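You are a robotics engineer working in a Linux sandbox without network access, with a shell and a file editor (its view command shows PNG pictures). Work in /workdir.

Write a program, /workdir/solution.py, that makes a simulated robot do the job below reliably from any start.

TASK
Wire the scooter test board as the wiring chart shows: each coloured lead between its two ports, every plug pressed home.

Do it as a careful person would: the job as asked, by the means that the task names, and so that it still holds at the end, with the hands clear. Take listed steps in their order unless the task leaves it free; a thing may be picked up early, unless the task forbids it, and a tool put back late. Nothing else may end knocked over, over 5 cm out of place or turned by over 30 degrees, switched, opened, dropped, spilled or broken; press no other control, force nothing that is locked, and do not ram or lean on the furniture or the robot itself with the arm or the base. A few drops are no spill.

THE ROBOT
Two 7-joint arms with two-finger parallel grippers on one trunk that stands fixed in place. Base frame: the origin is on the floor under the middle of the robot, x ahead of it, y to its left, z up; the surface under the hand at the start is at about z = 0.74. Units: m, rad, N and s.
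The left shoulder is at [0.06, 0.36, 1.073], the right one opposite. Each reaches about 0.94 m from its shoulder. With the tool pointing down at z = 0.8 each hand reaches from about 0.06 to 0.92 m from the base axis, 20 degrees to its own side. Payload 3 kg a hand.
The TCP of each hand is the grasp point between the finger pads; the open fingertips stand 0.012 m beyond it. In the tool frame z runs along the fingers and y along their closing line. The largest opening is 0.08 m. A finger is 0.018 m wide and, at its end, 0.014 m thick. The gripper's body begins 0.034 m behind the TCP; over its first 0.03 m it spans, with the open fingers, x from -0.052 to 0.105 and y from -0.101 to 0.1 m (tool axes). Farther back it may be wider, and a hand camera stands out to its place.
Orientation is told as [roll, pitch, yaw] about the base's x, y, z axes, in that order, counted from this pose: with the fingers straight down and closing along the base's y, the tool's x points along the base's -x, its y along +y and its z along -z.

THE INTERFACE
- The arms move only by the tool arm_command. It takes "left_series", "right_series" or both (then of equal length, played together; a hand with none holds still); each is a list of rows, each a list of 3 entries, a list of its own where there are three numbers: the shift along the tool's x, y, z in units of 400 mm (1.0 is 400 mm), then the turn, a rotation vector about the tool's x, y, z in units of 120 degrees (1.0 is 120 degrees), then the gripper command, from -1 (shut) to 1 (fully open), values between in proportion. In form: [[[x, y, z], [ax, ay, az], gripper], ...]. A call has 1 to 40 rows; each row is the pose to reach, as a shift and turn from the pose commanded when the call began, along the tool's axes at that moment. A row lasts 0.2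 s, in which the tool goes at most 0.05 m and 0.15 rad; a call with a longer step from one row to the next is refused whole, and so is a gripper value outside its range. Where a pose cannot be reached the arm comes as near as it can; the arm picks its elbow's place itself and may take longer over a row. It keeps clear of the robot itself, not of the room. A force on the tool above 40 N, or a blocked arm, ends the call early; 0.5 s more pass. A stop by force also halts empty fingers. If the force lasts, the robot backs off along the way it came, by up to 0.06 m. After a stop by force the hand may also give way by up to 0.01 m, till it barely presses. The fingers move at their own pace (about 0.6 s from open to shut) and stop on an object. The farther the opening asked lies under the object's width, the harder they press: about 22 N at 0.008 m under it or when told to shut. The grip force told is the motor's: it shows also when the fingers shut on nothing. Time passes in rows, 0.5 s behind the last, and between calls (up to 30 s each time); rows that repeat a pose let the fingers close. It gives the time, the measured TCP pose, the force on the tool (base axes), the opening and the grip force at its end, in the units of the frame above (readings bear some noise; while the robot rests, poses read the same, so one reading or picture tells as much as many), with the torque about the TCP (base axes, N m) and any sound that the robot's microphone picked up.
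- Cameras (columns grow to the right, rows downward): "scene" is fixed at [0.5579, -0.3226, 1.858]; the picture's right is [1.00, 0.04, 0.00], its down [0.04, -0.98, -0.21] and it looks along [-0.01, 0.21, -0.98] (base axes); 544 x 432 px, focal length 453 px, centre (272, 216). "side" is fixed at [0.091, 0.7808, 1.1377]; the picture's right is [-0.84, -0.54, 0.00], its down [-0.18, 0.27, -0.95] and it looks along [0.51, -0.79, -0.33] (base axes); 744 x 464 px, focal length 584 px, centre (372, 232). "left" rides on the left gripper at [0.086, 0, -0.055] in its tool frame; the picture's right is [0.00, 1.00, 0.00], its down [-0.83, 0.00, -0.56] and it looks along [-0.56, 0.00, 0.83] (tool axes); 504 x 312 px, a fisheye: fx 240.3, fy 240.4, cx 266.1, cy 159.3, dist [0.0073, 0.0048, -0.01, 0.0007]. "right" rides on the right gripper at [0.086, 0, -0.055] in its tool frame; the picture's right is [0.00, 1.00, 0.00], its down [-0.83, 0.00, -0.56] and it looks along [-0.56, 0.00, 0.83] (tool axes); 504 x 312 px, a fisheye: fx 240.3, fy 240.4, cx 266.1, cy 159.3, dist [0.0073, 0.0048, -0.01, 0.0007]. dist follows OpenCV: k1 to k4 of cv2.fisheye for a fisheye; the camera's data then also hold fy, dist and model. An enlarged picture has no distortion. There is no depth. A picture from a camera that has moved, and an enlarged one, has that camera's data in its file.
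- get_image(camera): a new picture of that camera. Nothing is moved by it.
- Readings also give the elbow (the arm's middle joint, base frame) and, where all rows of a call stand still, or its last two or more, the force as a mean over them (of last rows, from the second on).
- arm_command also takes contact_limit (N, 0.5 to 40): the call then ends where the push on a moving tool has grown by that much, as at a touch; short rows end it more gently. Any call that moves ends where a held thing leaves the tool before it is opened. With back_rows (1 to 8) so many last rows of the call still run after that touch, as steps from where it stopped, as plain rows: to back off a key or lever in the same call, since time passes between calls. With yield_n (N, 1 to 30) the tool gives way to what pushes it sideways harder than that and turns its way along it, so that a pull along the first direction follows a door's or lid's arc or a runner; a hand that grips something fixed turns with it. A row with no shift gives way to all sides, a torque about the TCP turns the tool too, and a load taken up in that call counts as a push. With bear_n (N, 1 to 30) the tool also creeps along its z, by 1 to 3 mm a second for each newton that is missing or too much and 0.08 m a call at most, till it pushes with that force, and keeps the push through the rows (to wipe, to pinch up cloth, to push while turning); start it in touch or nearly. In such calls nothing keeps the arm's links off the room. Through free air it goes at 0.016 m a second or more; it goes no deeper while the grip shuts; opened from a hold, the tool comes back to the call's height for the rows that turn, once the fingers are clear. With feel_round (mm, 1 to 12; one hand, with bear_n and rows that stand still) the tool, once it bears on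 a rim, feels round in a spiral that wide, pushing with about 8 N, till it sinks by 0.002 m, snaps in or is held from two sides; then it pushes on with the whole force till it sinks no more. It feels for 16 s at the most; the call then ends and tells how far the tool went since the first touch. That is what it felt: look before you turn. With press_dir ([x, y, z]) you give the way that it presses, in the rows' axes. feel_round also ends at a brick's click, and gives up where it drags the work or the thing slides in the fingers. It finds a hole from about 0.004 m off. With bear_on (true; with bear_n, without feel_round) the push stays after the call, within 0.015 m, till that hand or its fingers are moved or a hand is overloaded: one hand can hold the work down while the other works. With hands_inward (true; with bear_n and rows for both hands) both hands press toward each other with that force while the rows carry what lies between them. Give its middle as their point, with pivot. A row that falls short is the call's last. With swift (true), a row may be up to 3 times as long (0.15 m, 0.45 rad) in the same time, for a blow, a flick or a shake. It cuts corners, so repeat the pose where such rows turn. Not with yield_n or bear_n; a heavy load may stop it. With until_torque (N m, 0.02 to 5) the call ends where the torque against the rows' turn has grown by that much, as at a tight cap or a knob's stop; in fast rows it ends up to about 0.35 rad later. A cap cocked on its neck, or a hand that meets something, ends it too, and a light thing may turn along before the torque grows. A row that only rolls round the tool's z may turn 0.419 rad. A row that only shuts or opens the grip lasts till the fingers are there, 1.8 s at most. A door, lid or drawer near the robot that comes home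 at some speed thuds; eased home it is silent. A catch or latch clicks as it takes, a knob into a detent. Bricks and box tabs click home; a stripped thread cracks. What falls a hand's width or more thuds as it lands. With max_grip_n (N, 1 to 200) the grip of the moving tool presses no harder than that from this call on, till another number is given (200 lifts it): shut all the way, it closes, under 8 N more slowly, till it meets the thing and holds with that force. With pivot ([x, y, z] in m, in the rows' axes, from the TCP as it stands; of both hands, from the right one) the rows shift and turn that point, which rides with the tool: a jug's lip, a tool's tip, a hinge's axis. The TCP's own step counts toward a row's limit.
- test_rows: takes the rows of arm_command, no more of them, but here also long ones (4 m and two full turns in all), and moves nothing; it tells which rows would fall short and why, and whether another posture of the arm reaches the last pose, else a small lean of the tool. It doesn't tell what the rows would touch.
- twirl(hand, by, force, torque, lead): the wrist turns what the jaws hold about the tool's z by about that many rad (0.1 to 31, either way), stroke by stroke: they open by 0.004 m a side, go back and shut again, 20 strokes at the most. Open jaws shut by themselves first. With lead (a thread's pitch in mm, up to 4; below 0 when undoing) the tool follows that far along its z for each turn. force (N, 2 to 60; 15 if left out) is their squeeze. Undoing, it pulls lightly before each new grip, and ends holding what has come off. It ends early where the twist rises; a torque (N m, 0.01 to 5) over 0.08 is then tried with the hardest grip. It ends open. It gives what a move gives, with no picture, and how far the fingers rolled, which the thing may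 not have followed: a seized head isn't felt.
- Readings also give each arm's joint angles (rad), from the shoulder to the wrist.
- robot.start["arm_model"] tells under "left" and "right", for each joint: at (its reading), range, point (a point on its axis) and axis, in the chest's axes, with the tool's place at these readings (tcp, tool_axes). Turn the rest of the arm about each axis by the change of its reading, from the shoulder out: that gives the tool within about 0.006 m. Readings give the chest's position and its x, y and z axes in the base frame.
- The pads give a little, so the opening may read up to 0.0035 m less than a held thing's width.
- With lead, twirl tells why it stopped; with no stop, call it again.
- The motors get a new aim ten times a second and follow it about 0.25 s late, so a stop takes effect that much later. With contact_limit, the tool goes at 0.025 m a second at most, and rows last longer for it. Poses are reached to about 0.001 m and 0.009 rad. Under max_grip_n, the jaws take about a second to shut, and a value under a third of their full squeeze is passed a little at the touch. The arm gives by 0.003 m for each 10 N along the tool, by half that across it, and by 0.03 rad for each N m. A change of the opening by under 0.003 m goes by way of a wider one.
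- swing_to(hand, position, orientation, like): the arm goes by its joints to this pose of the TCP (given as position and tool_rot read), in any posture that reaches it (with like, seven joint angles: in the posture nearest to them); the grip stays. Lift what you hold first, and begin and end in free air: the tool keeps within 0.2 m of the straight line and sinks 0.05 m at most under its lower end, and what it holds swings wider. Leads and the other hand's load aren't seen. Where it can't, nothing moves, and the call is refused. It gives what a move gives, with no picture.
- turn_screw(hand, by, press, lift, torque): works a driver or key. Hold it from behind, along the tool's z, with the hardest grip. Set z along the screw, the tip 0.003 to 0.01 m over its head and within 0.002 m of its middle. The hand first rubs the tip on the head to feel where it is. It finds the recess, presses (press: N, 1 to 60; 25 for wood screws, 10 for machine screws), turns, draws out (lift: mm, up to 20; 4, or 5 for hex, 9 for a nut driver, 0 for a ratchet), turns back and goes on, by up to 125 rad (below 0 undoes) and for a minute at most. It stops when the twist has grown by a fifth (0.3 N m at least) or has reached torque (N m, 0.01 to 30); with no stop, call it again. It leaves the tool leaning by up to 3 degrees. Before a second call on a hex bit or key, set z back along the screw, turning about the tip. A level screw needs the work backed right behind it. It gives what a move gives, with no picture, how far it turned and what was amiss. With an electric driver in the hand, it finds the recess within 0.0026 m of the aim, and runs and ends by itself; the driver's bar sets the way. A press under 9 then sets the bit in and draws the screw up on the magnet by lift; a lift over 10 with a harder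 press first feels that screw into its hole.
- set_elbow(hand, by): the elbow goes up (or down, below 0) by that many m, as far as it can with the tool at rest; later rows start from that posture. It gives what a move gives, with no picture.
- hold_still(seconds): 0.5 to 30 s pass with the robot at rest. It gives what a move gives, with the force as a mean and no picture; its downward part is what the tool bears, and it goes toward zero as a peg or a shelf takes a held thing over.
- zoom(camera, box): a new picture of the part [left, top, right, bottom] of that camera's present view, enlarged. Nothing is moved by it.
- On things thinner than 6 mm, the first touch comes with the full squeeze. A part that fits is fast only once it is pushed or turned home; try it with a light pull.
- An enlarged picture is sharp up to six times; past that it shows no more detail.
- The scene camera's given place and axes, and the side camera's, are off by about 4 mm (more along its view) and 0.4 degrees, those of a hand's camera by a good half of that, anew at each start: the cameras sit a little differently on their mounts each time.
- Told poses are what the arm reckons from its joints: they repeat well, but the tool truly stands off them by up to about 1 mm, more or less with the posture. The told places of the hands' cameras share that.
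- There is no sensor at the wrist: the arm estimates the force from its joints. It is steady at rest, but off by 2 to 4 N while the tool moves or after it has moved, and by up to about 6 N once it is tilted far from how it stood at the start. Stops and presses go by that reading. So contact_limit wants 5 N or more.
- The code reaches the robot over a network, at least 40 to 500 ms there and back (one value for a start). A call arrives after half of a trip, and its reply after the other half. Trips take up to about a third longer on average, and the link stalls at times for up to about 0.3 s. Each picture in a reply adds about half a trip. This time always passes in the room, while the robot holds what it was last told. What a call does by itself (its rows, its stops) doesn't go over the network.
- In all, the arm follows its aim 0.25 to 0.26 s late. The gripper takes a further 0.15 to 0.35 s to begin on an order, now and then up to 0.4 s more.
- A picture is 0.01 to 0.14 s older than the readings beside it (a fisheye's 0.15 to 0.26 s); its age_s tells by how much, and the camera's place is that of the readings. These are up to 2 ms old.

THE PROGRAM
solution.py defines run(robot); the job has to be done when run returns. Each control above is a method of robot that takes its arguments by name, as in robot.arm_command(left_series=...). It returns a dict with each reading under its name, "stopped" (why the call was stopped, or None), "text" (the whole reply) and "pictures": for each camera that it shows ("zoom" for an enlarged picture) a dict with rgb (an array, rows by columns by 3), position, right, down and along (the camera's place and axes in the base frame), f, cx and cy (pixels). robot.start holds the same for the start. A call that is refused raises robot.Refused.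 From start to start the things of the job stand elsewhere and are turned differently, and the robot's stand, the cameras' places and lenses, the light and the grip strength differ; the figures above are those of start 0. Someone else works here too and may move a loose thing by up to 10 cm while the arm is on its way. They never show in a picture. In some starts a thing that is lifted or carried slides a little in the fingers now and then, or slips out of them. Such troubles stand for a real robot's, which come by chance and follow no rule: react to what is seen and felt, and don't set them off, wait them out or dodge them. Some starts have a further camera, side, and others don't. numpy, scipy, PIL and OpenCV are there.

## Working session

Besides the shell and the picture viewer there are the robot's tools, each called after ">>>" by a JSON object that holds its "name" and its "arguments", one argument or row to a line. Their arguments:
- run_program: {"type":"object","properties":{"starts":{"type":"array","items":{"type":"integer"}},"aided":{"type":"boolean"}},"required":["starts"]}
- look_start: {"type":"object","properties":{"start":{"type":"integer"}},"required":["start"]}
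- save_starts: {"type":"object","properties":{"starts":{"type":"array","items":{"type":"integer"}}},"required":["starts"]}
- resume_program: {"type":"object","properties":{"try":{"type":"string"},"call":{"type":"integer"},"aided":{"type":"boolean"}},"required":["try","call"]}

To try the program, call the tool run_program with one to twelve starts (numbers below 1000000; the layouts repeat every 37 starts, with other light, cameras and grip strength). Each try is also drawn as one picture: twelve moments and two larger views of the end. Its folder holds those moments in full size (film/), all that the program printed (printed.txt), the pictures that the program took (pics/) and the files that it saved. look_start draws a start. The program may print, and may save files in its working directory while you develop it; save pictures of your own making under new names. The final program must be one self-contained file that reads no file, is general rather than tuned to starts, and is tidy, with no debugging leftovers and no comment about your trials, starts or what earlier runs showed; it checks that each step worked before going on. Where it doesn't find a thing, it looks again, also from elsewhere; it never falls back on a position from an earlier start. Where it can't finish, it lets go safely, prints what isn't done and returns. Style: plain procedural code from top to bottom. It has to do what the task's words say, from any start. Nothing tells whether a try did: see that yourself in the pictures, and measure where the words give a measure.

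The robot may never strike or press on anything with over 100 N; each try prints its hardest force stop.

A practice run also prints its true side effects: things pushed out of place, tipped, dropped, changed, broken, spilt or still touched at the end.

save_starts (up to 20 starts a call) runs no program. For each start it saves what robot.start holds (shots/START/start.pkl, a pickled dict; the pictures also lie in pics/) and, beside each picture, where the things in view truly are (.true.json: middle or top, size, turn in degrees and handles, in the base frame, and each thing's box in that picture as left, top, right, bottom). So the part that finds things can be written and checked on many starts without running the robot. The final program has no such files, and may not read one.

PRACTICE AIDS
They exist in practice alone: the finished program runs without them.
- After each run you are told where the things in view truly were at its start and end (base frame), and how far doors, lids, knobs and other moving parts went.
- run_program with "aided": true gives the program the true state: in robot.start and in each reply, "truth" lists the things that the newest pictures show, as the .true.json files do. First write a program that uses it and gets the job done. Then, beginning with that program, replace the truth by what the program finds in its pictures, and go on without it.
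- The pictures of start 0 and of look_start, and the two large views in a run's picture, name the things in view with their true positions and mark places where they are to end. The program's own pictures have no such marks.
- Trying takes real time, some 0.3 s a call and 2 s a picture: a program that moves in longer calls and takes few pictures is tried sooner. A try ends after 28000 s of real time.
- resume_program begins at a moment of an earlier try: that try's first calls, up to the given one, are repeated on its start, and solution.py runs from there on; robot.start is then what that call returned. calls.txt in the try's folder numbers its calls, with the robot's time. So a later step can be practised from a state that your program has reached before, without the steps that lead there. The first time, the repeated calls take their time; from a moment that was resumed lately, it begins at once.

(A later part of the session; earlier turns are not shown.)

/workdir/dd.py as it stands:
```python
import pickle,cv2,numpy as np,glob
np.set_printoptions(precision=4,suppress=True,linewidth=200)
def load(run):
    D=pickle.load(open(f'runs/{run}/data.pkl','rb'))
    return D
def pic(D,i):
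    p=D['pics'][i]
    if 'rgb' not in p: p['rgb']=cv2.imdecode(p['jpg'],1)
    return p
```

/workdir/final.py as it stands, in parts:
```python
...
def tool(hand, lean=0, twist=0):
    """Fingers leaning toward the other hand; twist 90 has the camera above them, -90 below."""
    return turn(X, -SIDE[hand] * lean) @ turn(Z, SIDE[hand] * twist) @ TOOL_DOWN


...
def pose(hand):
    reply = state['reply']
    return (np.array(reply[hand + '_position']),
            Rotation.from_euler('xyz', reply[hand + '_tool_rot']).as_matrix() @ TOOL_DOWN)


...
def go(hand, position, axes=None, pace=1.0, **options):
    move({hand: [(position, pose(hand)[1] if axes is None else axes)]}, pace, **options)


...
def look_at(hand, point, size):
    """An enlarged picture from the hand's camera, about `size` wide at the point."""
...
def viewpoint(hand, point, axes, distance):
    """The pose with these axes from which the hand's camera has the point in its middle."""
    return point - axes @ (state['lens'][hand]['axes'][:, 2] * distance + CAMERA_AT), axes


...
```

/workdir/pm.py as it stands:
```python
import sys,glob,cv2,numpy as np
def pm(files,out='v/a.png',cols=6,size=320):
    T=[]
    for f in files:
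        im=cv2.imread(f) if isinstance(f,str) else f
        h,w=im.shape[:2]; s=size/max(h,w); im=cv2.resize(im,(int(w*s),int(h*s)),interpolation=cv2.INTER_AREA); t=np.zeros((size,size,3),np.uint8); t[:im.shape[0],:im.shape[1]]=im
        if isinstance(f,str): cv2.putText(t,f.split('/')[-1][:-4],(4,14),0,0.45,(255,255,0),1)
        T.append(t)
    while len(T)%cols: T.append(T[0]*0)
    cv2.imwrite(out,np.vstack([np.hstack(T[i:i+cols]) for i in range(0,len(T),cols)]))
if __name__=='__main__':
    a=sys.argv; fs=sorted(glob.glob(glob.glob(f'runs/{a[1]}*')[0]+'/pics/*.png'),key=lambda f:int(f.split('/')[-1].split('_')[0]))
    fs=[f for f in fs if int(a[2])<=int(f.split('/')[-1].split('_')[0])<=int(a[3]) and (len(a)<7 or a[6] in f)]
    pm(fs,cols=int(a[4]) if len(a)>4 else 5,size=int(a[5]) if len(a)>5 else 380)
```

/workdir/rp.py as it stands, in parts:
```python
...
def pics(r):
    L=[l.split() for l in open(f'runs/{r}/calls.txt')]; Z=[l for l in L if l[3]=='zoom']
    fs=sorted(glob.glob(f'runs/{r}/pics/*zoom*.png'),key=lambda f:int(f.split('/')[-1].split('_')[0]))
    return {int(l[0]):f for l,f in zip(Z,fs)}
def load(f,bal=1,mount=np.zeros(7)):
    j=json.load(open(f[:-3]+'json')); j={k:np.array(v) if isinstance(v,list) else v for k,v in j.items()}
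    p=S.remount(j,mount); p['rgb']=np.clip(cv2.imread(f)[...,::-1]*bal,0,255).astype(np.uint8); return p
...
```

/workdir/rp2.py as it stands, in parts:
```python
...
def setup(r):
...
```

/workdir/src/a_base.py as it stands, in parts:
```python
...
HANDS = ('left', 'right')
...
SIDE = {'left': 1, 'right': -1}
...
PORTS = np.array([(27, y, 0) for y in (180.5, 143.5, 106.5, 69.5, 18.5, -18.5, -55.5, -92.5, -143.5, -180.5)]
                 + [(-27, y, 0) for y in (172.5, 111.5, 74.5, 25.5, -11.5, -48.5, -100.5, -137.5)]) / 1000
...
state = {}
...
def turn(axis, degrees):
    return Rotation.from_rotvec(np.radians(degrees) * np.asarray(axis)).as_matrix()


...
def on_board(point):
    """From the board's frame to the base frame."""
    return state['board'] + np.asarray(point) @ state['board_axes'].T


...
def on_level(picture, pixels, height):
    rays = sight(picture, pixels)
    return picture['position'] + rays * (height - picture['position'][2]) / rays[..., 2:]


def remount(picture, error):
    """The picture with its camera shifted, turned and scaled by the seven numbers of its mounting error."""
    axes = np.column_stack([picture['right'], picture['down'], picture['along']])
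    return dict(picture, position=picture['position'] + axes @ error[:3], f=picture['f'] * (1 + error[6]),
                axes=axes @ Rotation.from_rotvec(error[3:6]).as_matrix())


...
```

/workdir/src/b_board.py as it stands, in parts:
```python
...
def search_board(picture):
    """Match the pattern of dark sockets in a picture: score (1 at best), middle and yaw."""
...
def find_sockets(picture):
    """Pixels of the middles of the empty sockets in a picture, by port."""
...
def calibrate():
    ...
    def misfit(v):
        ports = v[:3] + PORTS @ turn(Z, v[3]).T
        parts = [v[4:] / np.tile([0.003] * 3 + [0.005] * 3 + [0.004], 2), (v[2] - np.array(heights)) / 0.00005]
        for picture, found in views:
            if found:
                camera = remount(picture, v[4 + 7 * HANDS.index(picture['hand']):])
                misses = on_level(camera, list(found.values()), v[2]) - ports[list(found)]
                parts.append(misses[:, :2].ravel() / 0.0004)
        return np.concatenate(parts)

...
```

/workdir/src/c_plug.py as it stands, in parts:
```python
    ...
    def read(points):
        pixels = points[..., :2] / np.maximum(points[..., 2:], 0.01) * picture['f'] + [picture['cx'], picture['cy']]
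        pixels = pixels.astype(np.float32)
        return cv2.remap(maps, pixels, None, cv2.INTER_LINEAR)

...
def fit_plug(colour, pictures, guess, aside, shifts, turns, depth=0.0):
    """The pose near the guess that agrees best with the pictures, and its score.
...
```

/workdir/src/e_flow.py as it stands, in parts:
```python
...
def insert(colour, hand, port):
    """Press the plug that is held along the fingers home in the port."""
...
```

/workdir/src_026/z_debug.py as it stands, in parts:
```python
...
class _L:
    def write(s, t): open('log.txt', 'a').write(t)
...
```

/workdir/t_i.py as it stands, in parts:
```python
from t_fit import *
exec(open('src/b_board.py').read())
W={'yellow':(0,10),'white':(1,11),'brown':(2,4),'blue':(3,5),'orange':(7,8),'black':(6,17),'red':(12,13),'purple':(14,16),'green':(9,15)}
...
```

```bash
cd /workdir; nproc; cat > cal0.py <<'E'
from rp import *
import pickle,re
from multiprocessing import Pool
def one(d):
    r=d.split('/')[1]; P=pics(r); ks=sorted(P)
    sc,mid,yaw=S.search_board(load(P[ks[0]])); S.state.update(board=mid,board_axes=S.turn(S.Z,yaw),seated={})
    V=[]
    for i,k in enumerate(ks[:10]):
        p=load(P[k]); f=S.find_sockets(p); p.pop('rgb'); p['hand']=S.HANDS[i//5]; V.append((p,f))
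    true=np.r_[np.round((mid[0]-0.025)/0.05)*0.05+0.025, np.round((mid[1]-0.03)/0.05)*0.05+0.03, 0.764]
    S.state.update(board=true,board_axes=np.eye(3)); K=[]
    for k in ks[13:]:
        j=json.load(open(P[k][:-3]+'json'))
        if abs(j['position'][2]-0.919)<0.004 and abs(j['along'][0]-0.56)<0.25 and abs(j['right'][1])>0.9:
            p=load(P[k]); f=S.find_sockets(p); p.pop('rgb')
            c=S.on_level(p,[p['cx'],p['cy']],0.764); 
            for port,px in f.items():
                if abs(S.on_board(S.PORTS[port])[1]-j['position'][1])<0.006: K.append((p,port,px,k))
    return r,dict(V=V,mid=mid,yaw=yaw,true=true,K=K)
if __name__=='__main__':
    ds=sorted(sum((glob.glob(f'runs/{r}_*') for r in ('023','026','027','028')),[]))
    with Pool(4) as pool: R=dict(pool.map(one,ds))
    pickle.dump(R,open('cal0.pkl','wb')); print([(len(v['K']),v['yaw']) for v in R.values()])
E
time python3 cal0.py; grep -h -o '"name": "[^"]*board[^}]*' shots/0/pics/*scene.true.json | head -3; grep -h ' insert ' runs/026_start135/log.txt runs/026_start130/log.txt | cut -c1-100 | head -8
```

```text
2
[(18, np.float64(0.0)), (18, np.float64(-0.5)), (17, np.float64(0.0)), (18, np.float64(-1.0)), (18, np.float64(-0.5)), (17, np.float64(-0.5)), (18, np.float64(0.0)), (18, np.float64(-0.5)), (18, np.float64(-1.0)), (18, np.float64(-0.5)), (23, np.float64(0.0)), (18, np.float64(-0.5)), (17, np.float64(-0.5)), (17, np.float64(-0.5)), (18, np.float64(-0.5)), (18, np.float64(-0.5)), (18, np.float64(-0.5)), (18, np.float64(-0.5)), (18, np.float64(0.0)), (18, np.float64(-0.5)), (17, np.float64(-0.5)), (18, np.float64(-0.5)), (17, np.float64(0.0)), (17, np.float64(0.5)), (18, np.float64(-0.5)), (18, np.float64(0.0)), (18, np.float64(-0.5)), (18, np.float64(-0.5)), (18, np.float64(-1.0)), (18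, np.float64(-0.5)), (18, np.float64(0.5)), (18, np.float64(-1.0)), (18, np.float64(-1.0)), (18, np.float64(-0.5)), (18, np.float64(-0.5)), (18, np.float64(-0.5)), (18, np.float64(-0.5)), (18, np.float64(-0.5)), (17, np.float64(-0.5)), (18, np.float64(0.5)), (18, np.float64(-0.5)), (18, np.float64(0.0)), (18, np.float64(0.5)), (18, np.float64(-0.5)), (18, np.float64(-0.5)), (18, np.float64(-0.5)), (18, np.float64(-0.5)), (18, np.float64(-0.5))]
[78 121s 247r] insert 8 [ 1.1168  0.1271 -1.0827] [-8.2, -2.4, 25.7] snap [True, False]
[96 152s 321r] insert 7 [ 1.6462  0.4096 -0.9873] [-6.0, -4.0, 24.4] snap [True, False]
[155 238s 523r] insert 4 [ 1.3157 -0.0235 -0.901 ] [-8.0, -4.9, 24.2] snap [True, False]
[173 271s 598r] insert 2 [ 0.6262  0.6582 -0.5801] [-9.2, -7.2, 23.6] snap [True, False]
[219 342s 761r] insert 3 [ 0.857  -0.6544 -0.9984] [-8.4, 5.5, 24.7] snap [True, False]
[238 374s 836r] insert 5 [ 1.2759 -1.1396  0.4037] [-8.8, 9.0, 25.0] snap [True, False]
[286 449s 999r] insert 10 [ 0.1776  0.0538 -0.827 ] [-9.8, -8.7, 24.8] snap [True, False]
[307 482s 1091r] insert 0 [ 1.2643  0.5581 -1.0463] [-8.7, -9.0, 24.0] snap [True, False]
real	0m49.702s
user	1m21.594s
sys	0m14.759s
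```

```bash
cd /workdir; cat > cal1.py <<'E'
from rp import *
import pickle
from scipy.optimize import least_squares
np.set_printoptions(precision=2,suppress=True,linewidth=200)
R=pickle.load(open('cal0.pkl','rb'))
def fit(D,view_sd,socket_sd,prior=(0.003,0.005,0.004),loss='soft_l1',spin=None):
    def misfit(v):
        ports=v[:3]+S.PORTS@S.turn(S.Z,v[3]).T
        parts=[v[4:]/np.tile([prior[0]]*3+[prior[1]]*3+[prior[2]],2),[(v[2]-0.7644)/0.00005]]
        for p,f in D['V']:
            if f:
                m=(S.on_level(S.remount(p,v[4+7*S.HANDS.index(p['hand']):]),list(f.values()),v[2])-ports[list(f)])[:,:2]
                if view_sd is None: parts.append(m.ravel()/socket_sd)
                else: parts+=[m.mean(0)/view_sd,(m-m.mean(0)).ravel()/socket_sd]
        return np.concatenate(parts)
    return least_squares(misfit,np.r_[D['mid'],D['yaw'],np.zeros(14)],x_scale='jac',loss=loss,f_scale=2).x
def ev(name,*a,**k):
    Y=[];B=[];RO=[];SE=[];PE=[];T=[];M=[]
    for r,D in R.items():
        v=fit(D,*a,**k); Y.append(v[3]); B.append((v[:2]-D['true'][:2])*1e3); RO+=[v[9],v[16]]; M+=[v[4:11],v[11:]]
        for p,port,px,kk in D['K']:
            h=0 if p['position'][1]>1 else None
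            true=D['true']+S.PORTS[port]; model=v[:3]+S.turn(S.Z,v[3])@S.PORTS[port]
            PE.append((model-true)[:2]*1e3)
    Y,B,RO,PE,M=map(np.array,(Y,B,RO,PE,M))
    print(f'{name:22s} yaw sd {Y.std():.2f} max {abs(Y).max():.2f} | board mean {B.mean(0)} sd {B.std(0)} max {abs(B).max():.2f} | port rms {np.sqrt((PE**2).sum(1).mean()):.2f} max {np.linalg.norm(PE,axis=1).max():.2f} | mount sd {M.std(0)*1e3} mean {M.mean(0)*1e3}')
if __name__=='__main__':
    ev('old',None,0.0004)
    ev('view .7 sock .4',0.0007,0.0004)
    ev('view .7 sock .8',0.0007,0.0008)
    ev('view .4 sock .8',0.0004,0.0008)
    ev('view .7 .8 tight',0.0007,0.0008,prior=(0.002,0.003,0.003))
    ev('view .7 .4 tight',0.0007,0.0004,prior=(0.002,0.003,0.003))
    ev('view 1 1.5 tight',0.001,0.0015,prior=(0.002,0.003,0.003))
    ev('old tight 2',None,0.002,prior=(0.002,0.003,0.003))
E
time python3 cal1.py
```

```text
old                    yaw sd 0.37 max 1.12 | board mean [ 0.1  -0.53] sd [0.37 0.47] max 1.65 | port rms 1.08 max 4.06 | mount sd [1.35 1.53 2.39 3.03 2.91 7.37 2.61] mean [ 0.18  0.47  0.04 -0.05  0.67 -1.03 -1.26]
view .7 sock .4        yaw sd 0.10 max 0.26 | board mean [ 0.11 -0.53] sd [0.37 0.46] max 1.63 | port rms 0.82 max 1.98 | mount sd [1.27 1.51 2.44 2.55 2.41 2.61 2.25] mean [ 0.24  0.46 -0.04 -0.18  0.38  0.04 -0.84]
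view .7 sock .8        yaw sd 0.10 max 0.24 | board mean [ 0.08 -0.53] sd [0.36 0.47] max 1.64 | port rms 0.82 max 1.92 | mount sd [1.25 1.48 2.35 2.25 2.14 2.51 1.21] mean [ 0.23  0.42 -0.11 -0.29  0.43 -0.1  -0.52]
view .4 sock .8        yaw sd 0.14 max 0.36 | board mean [ 0.09 -0.53] sd [0.36 0.47] max 1.65 | port rms 0.84 max 1.92 | mount sd [1.29 1.51 2.35 2.4  2.32 3.29 1.13] mean [ 0.21  0.43 -0.1  -0.24  0.55 -0.32 -0.59]
view .7 .8 tight       yaw sd 0.10 max 0.26 | board mean [ 0.08 -0.54] sd [0.36 0.47] max 1.66 | port rms 0.82 max 2.02 | mount sd [1.19 1.44 2.3  1.91 1.73 2.05 1.  ] mean [ 0.24  0.41 -0.14 -0.3   0.35 -0.02 -0.42]
view .7 .4 tight       yaw sd 0.09 max 0.29 | board mean [ 0.09 -0.54] sd [0.37 0.47] max 1.65 | port rms 0.83 max 2.04 | mount sd [1.22 1.47 2.39 2.34 2.22 2.25 1.83] mean [ 0.24  0.44 -0.07 -0.23  0.35  0.05 -0.7 ]
view 1 1.5 tight       yaw sd 0.10 max 0.27 | board mean [ 0.07 -0.55] sd [0.36 0.48] max 1.70 | port rms 0.84 max 2.10 | mount sd [1.11 1.37 2.19 1.36 1.09 1.61 0.8 ] mean [ 0.24  0.4  -0.18 -0.29  0.27 -0.01 -0.24]
old tight 2            yaw sd 0.11 max 0.26 | board mean [ 0.1  -0.54] sd [0.36 0.47] max 1.67 | port rms 0.83 max 1.89 | mount sd [1.18 1.42 2.12 1.75 1.36 1.78 0.85] mean [ 0.24  0.44 -0.17 -0.23  0.39 -0.13 -0.24]
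real	0m34.751s
user	0m34.813s
sys	0m0.072s
```

```bash
cd /workdir; grep ' socket ' runs/02[136]_*/log.txt | grep None | cut -c1-80; echo; python3 - <<'E'
import glob,re,pickle
n={'white first':0,'yellow first':0}
for f in sorted(glob.glob('runs/02[136]_*/log.txt')):
    o=[int(m) for m in re.findall(r'\] insert (\d+) ',open(f).read())]
    if 0 in o and 1 in o: n['white first' if o.index(1)<o.index(0) else 'yellow first']+=1
print(n)
R=pickle.load(open('cal0.pkl','rb'))
for r,D in R.items():
    if r[:3] in('027','028'):
        miss=set(range(18))-{k[1] for k in D['K']}
        ks={k[1]:k[3] for k in D['K']}
        if miss: print(r,miss)
E
python3 - <<'E'
import glob,re,cv2,sys
sys.path.insert(0,'/workdir')
from dd import *
from pm import pm
ims=[]
for d in sorted(glob.glob('runs/02[36]_*')):
    run=d.split('/')[1]; t=open(d+'/log.txt').read()
    ports=[int(m) for m in re.findall(r'\] socket (\d+) ',t)]
    D=load(run); P=[p for p in D['pics'] if p['tag']=='socket']
    if len(P)!=len(ports): print(run,len(P),len(ports)); continue
    for p,port in zip(P,ports):
        first = (port==1 and 0 in p['seated']) or (port in (0,10) and 1 in p['seated'])
        if first:
            im=pic(D,p['index'])['rgb'][...,::-1].copy(); cv2.putText(im,f'{run[9:]} p{port}',(4,40),0,1.4,(255,255,0),3); ims.append(im)
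pm(ims,cols=10,size=160); print(len(ims))
E
```

```text
runs/021_start41/log.txt:[1221 2096s 3931r] socket 3 None
runs/023_start113/log.txt:[352 648s 1111r] socket 1 None
runs/023_start116/log.txt:[366 596s 1044r] socket 1 None
runs/026_start121/log.txt:[293 476s 1015r] socket 1 None
runs/026_start122/log.txt:[367 639s 1291r] socket 1 None
runs/026_start135/log.txt:[351 547s 1246r] socket 1 None
runs/026_start156/log.txt:[290 458s 981r] socket 1 None
runs/026_start160/log.txt:[280 514s 1025r] socket 1 None

{'white first': 0, 'yellow first': 36}
028_start221 {1}
24
```

View /workdir/v/a.png

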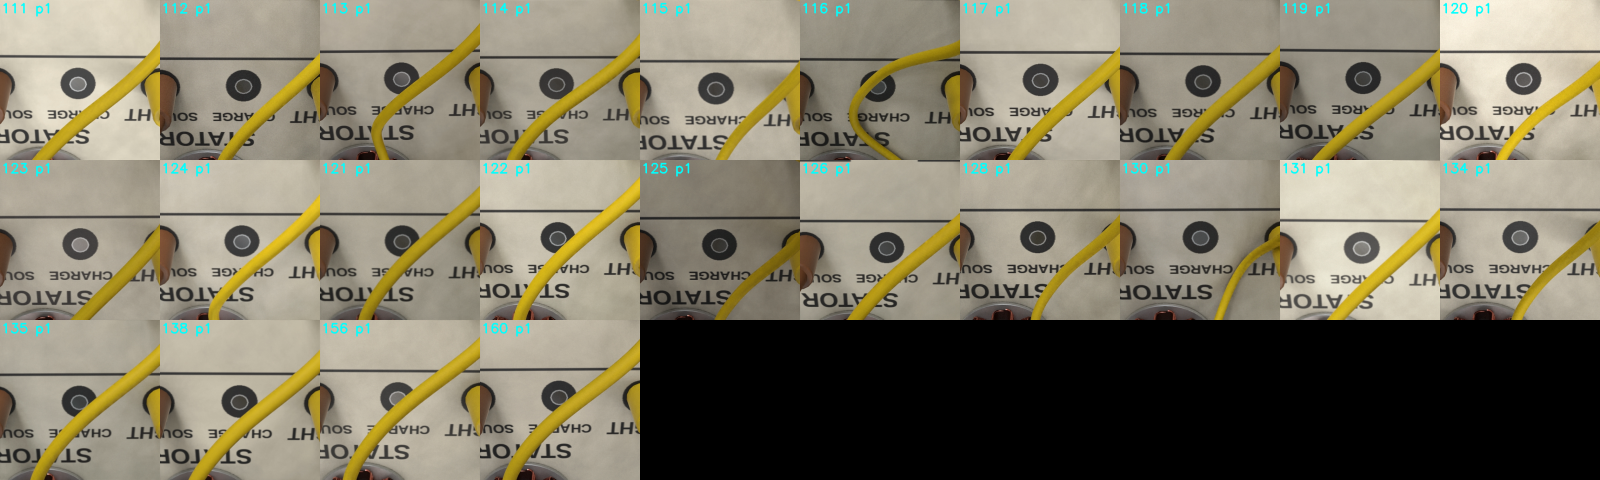

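```bash
cd /workdir; cp final.py sol_028.py; (cat final.py; cat <<'E'

def run(robot):
    start = robot.hold_still(seconds=0.5)
    state.update(robot=robot, reply=start, seated={}, doubtful={}, in_hand={}, hang={}, lens={}, surveys={}, tried=[],
                 hold={h: None for h in HANDS}, opening={h: 0.08 for h in HANDS},
                 mount={h: np.zeros(7) for h in HANDS}, balance={h: np.ones(3) for h in HANDS},
                 board=np.array([0.675, -0.12, 0.764]), board_axes=np.eye(3))
    for hand in HANDS:
        lens = remount(robot.get_image(camera=hand)['pictures'][hand], np.zeros(7))
        state['lens'][hand] = dict(lens, axes=pose(hand)[1].T @ lens['axes'])
    aim = on_board(PORTS[1]) + Z * 0.008
    for lean, twist, pitch in ((0, 0, -20), (0, -40, -20), (0, -25, -28), (0, 30, -20)):
        go('left', *viewpoint('left', aim, tool('left', lean, twist) @ turn(Y, pitch), 0.27))
        look_at('left', aim, 0.11)
E
) > solution.py; python3 -c "import solution"
```

```text
(no output)
```

>>> {"name": "resume_program", "arguments": {
  "try": "028_start221",
  "call": 747,
  "aided": true
}}

```text
start 221: the program ran to its end; ended at 1475 s after 11 calls; force stops 0; side effects: none; picture: runs/029_start221/film.png
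truly, at the start (base frame, m): orange patch lead middle [0.713, 0.125, 0.743]; orange plug middle [0.567, 0.11, 0.746], turned -84.0 degrees; orange plug middle [0.86, 0.14, 0.746], turned -84.0 degrees; yellow patch lead middle [0.698, 0.177, 0.743]; yellow plug middle [0.551, 0.174, 0.746], turned -89.0 degrees; yellow plug middle [0.845, 0.179, 0.746], turned -89.0 degrees; purple patch lead middle [0.752, 0.239, 0.743]; purple plug middle [0.604, 0.238, 0.746], turned -90.0 degrees; purple plug middle [0.899, 0.239, 0.746], turned -90.0 degrees; brown patch lead middle [0.733, 0.272, 0.743]; brown plug middle [0.586, 0.269, 0.746], turned -89.0 degrees; brown plug middle [0.88, 0.275, 0.746], turned -89.0 degrees; black patch lead middle [0.74, 0.352, 0.743]; black plug middle [0.596, 0.319, 0.746], turned -77.0 degrees; black plug middle [0.884, 0.384, 0.746], turned -77.0 degrees; green patch lead middle [0.719, -0.373, 0.743]
truly, at the end (base frame, m): orange patch lead middle [0.741, -0.24, 0.8]; orange plug middle [0.702, -0.264, 0.777], turned -82.0 degrees; orange plug middle [0.701, -0.213, 0.777], turned -100.0 degrees; yellow patch lead middle [0.707, 0.049, 0.79]; yellow plug middle [0.648, 0.052, 0.777], turned -82.0 degrees; yellow plug middle [0.701, 0.061, 0.777], turned -91.0 degrees; purple patch lead middle [0.686, -0.179, 0.819]; purple plug middle [0.647, -0.221, 0.777], turned -83.0 degrees; purple plug middle [0.647, -0.132, 0.777], turned -101.0 degrees; brown patch lead middle [0.739, -0.055, 0.794]; brown plug middle [0.702, -0.101, 0.777], turned -86.0 degrees; brown plug middle [0.701, -0.015, 0.777], turned -101.0 degrees; black patch lead middle [0.712, -0.223, 0.81]; black plug middle [0.647, -0.259, 0.777], turned -85.0 degrees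; black plug middle [0.701, -0.176, 0.777], turned -102.0 degrees; green patch lead middle [0.709, -0.23, 0.814]
```

```bash
cd /workdir; cp final.py solution.py; ls runs/029_start221/pics; grep -l -i white runs/029_start221/pics/*.json; python3 - <<'E'
import glob
from pm import pm
pm(sorted(glob.glob('runs/029_start221/pics/*zoom*.png')),cols=4,size=470)
E
```

```text
813_left.json
813_left.png
814_right.json
814_right.png
816_zoom.json
816_zoom.png
818_zoom.json
818_zoom.png
820_zoom.json
820_zoom.png
822_zoom.json
822_zoom.png
```

View /workdir/v/a.png

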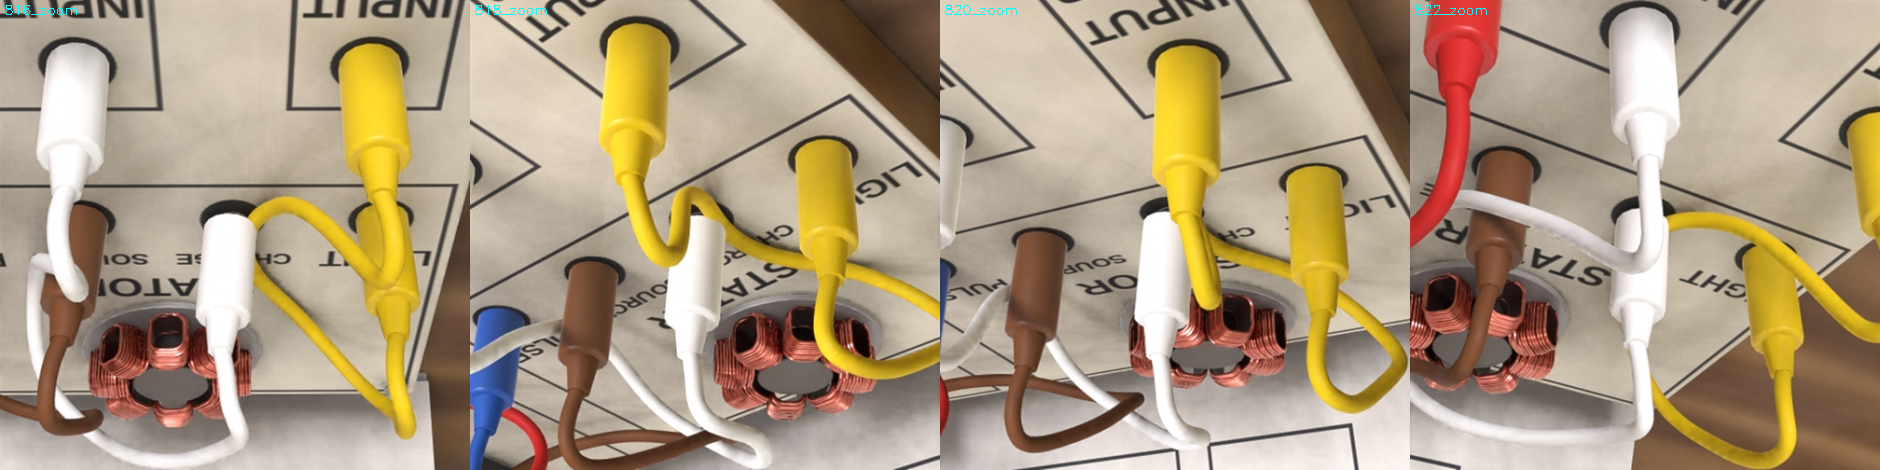

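```bash
cd /workdir
python3 - <<'E'
def sub(f,a,b):
    s=open(f).read(); assert s.count(a)==1,(f,a,s.count(a)); open(f,'w').write(s.replace(a,b))
sub('src/b_board.py',"parts = [v[4:] / np.tile([0.003] * 3 + [0.005] * 3 + [0.004], 2), (v[2] - np.array(heights)) / 0.00005]","parts = [v[4:] / 0.003, (v[2] - np.array(heights)) / 0.00005]")
sub('src/b_board.py',"""                misses = on_level(camera, list(found.values()), v[2]) - ports[list(found)]
                parts.append(misses[:, :2].ravel() / 0.0004)
""","""                misses = (on_level(camera, list(found.values()), v[2]) - ports[list(found)])[:, :2]
                parts += [misses.mean(0) / 0.0007, (misses - misses.mean(0)).ravel() / 0.0004]
""")
sub('src/b_board.py',"    def misfit(v):\n","    def misfit(v):\n        \"\"\"The sockets of one view share the arm's error, so their common miss counts only once.\"\"\"\n")
E
./final.sh >/dev/null
grep -h '\] insert ' runs/02[136]_*/log.txt | python3 -c "
import sys,re,numpy as np
z=np.array([[float(x) for x in re.findall(r'-?\d+\.\d*',l.split('insert')[1].split('[')[1])] for l in sys.stdin if 'snap' in l]); print(len(z),np.percentile(z[:,2],[0,1,5,25,50,75,95,99,100]).round(2))"
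cat > insp.py <<'E'
from rp2 import *
import sys,io,contextlib,pickle
from multiprocessing import Pool
W={'yellow':(0,10),'white':(1,11),'brown':(2,4),'blue':(3,5),'orange':(7,8),'black':(6,17),'red':(12,13),'purple':(14,16),'green':(9,15)}
C={p:c for c,ps in W.items() for p in ps}
def one(r):
    with contextlib.redirect_stdout(io.StringIO()): P,q=setup(r)
    q[:]=sorted(P)[-4:]; out={}
    for hand in S.HANDS:
        pictures=[S.look_at(hand,0,0) for _ in range(2)]
        for port in range(18):
            if S.PORTS[port,1]*S.SIDE[hand]>0:
                plug,s=S.fit_plug(C[port],pictures,(S.on_board(S.PORTS[port]),-S.Z),S.X,(0.004,0.0005,0.0005),(1,1))
                out[port]=np.r_[(plug[0]-S.on_board(S.PORTS[port]))*1000,s]
    return r,np.array([out[p] for p in range(18)])
if __name__=='__main__':
    ds=[d.split('/')[1] for d in sorted(glob.glob('runs/02[78]_*'))]
    with Pool(2) as pool: R=dict(pool.map(one,ds))
    pickle.dump(R,open('insp.pkl','wb'))
    for r,a in R.items(): print(r[9:].rjust(4),' '.join('%4.1f'%z for z in a[:,2]),' min score %.2f'%a[:,3].min())
E
time python3 insp.py
```

```text
653 [-11.85  -6.94  -5.39  -1.72  -0.78  -0.14   0.49   0.96   1.44]
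 201 -1.3 -0.9 -1.7 -0.4 -0.9 -1.2 -2.0 -2.1 -1.4 -1.9 -1.9  0.1 -0.8  0.1 -0.5 -0.9 -0.6 -0.4  min score 0.47
 203 -1.0  0.6 -0.8 -0.7  0.0 -0.2  0.4  0.2  1.2 -1.4 -1.3  0.0 -0.7 -1.3  0.0  0.9  0.7 -0.0  min score 0.50
 206 -2.0 -0.0 -0.7 -0.7 -1.1  1.7 -1.5 -2.0 -1.5 -0.8 -1.8 -0.1 -1.0 -0.9 -1.7 -1.7 -1.7 -2.0  min score 0.63
 207 -1.4 -0.4 -1.2 -1.3 -1.0 -1.7 -1.3 -0.3  0.3 -2.4 -0.3 -0.5 -1.0 -1.3 -1.9 -1.0 -1.6 -2.6  min score 0.68
 210 -1.8  0.3 -1.6 -0.7 -0.9 -1.8 -1.2  0.3 -1.3 -1.1 -1.8 -0.1 -1.5 -1.2 -0.4 -1.1 -0.8 -1.7  min score 0.66
 211 -1.7 -1.2 -1.3 -1.3 -0.9 -2.6 -1.4 -1.5 -1.6 -2.1 -2.6 -1.3 -1.3 -1.4 -1.9 -2.0 -2.4 -1.3  min score 0.50
 213 -0.4 -0.1 -0.4 -0.9 -1.2 -0.7 -2.4  0.2  0.2 -2.1  0.1  0.1 -0.5 -1.0 -0.7 -1.6 -0.5 -1.8  min score 0.67
 214 -1.8  0.4 -0.2 -0.9  0.2  0.5 -1.3 -0.0  0.0 -0.3  0.4  0.3 -1.3 -0.3  0.6  0.2 -0.0 -0.6  min score 0.51
 215 -1.7 -0.1 -1.5  0.4 -1.2 -1.7 -1.1  0.6 -2.1 -2.1 -1.8 -0.2 -1.0 -0.9 -1.0 -1.0 -1.8 -1.6  min score 0.57
 216 -1.5 -0.9 -1.8  0.1 -1.7 -2.4 -2.1 -0.6 -2.3 -0.9 -1.6 -0.2 -1.6 -1.5 -1.1 -1.8 -1.1 -1.7  min score 0.63
 217 -0.8  1.2 -0.1 -0.3 -0.5 -0.8 -1.6 -2.1 -1.9 -1.5 -1.1 -1.3 -0.5 -0.5 -0.3 -1.0 -0.3 -0.5  min score 0.65
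 218 -2.7 -2.8 -1.9 -1.8 -1.5 -3.6 -3.0 -0.4 -0.6 -3.2 -3.2 -2.8 -2.9 -3.3 -3.3 -2.2 -3.1 -2.8  min score 0.58
 219 -2.6 -0.3 -2.3 -1.8 -2.0 -1.4 -1.2 -1.7 -1.9 -1.9 -1.3  0.2 -2.0 -0.8  1.0 -1.5 -0.4 -1.5  min score 0.61
 220 -2.4 -0.0 -2.3 -1.8 -2.2 -0.8 -1.4  1.1  0.7 -0.9 -0.2 -0.2 -2.0 -1.3 -0.1  0.5 -1.2 -0.3  min score 0.57
 221 -1.1  3.9 -0.9 -0.0 -0.0 -1.4 -1.8 -2.1 -0.9 -2.3  1.5  1.5  0.4 -0.5 -1.0 -1.9 -1.3 -0.9  min score 0.58
3700 -4.0 -4.0 -3.3 -1.7 -1.8  1.2 -0.9  0.9  1.0 -1.6 -2.6 -2.7 -2.1 -3.4 -0.4 -0.2  0.3  0.3  min score 0.54
3701  0.5  1.2 -0.6 -1.0 -0.8 -0.6 -0.8 -1.3 -1.0 -1.5  1.3  0.2 -1.2 -0.8  0.4 -1.4 -1.0 -0.4  min score 0.66
3703 -1.3 -0.6 -1.6 -0.5 -1.3 -2.0 -2.6 -1.6  1.6 -2.2 -1.4 -0.8 -1.9 -1.8 -1.1 -1.1 -0.7 -1.7  min score 0.56
3705 -1.5  1.4 -0.3 -0.6 -0.8  0.1 -1.6  0.5 -0.8 -1.8  0.4  0.1 -1.2  0.5  0.3  0.2  0.4 -0.2  min score 0.67
3707 -3.4  0.4 -1.5 -0.5 -1.3 -3.2 -1.5  0.8 -0.0 -2.4 -3.0 -1.8 -1.7 -1.3 -3.3 -2.0 -1.9 -2.4  min score 0.59
3709 -2.9 -0.7 -1.7 -1.7 -1.2 -1.3 -1.3  0.2 -1.6 -1.8 -2.4 -1.0 -1.5 -1.6 -1.4 -0.8 -0.9 -1.4  min score 0.54
3712 -0.3 -0.3 -1.5  0.1 -1.4 -1.7 -1.6 -1.6 -1.9 -1.7 -0.1 -0.6 -0.3 -0.0 -1.1 -1.5  0.1 -2.0  min score 0.71
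3719 -0.4 -0.5  0.4 -0.0 -3.0 -2.4 -2.9 -2.5 -2.0 -3.7 -0.4 -0.6 -0.3 -2.0 -1.1 -2.4 -1.9 -2.0  min score 0.47
3727 -1.5  0.4 -1.2 -1.4 -1.2 -0.8 -1.8 -2.3 -0.8 -2.0 -2.0 -0.5 -1.5 -1.1 -0.8 -1.3  0.3 -1.4  min score 0.55
real	2m44.023s
user	3m25.995s
sys	0m21.448s
```

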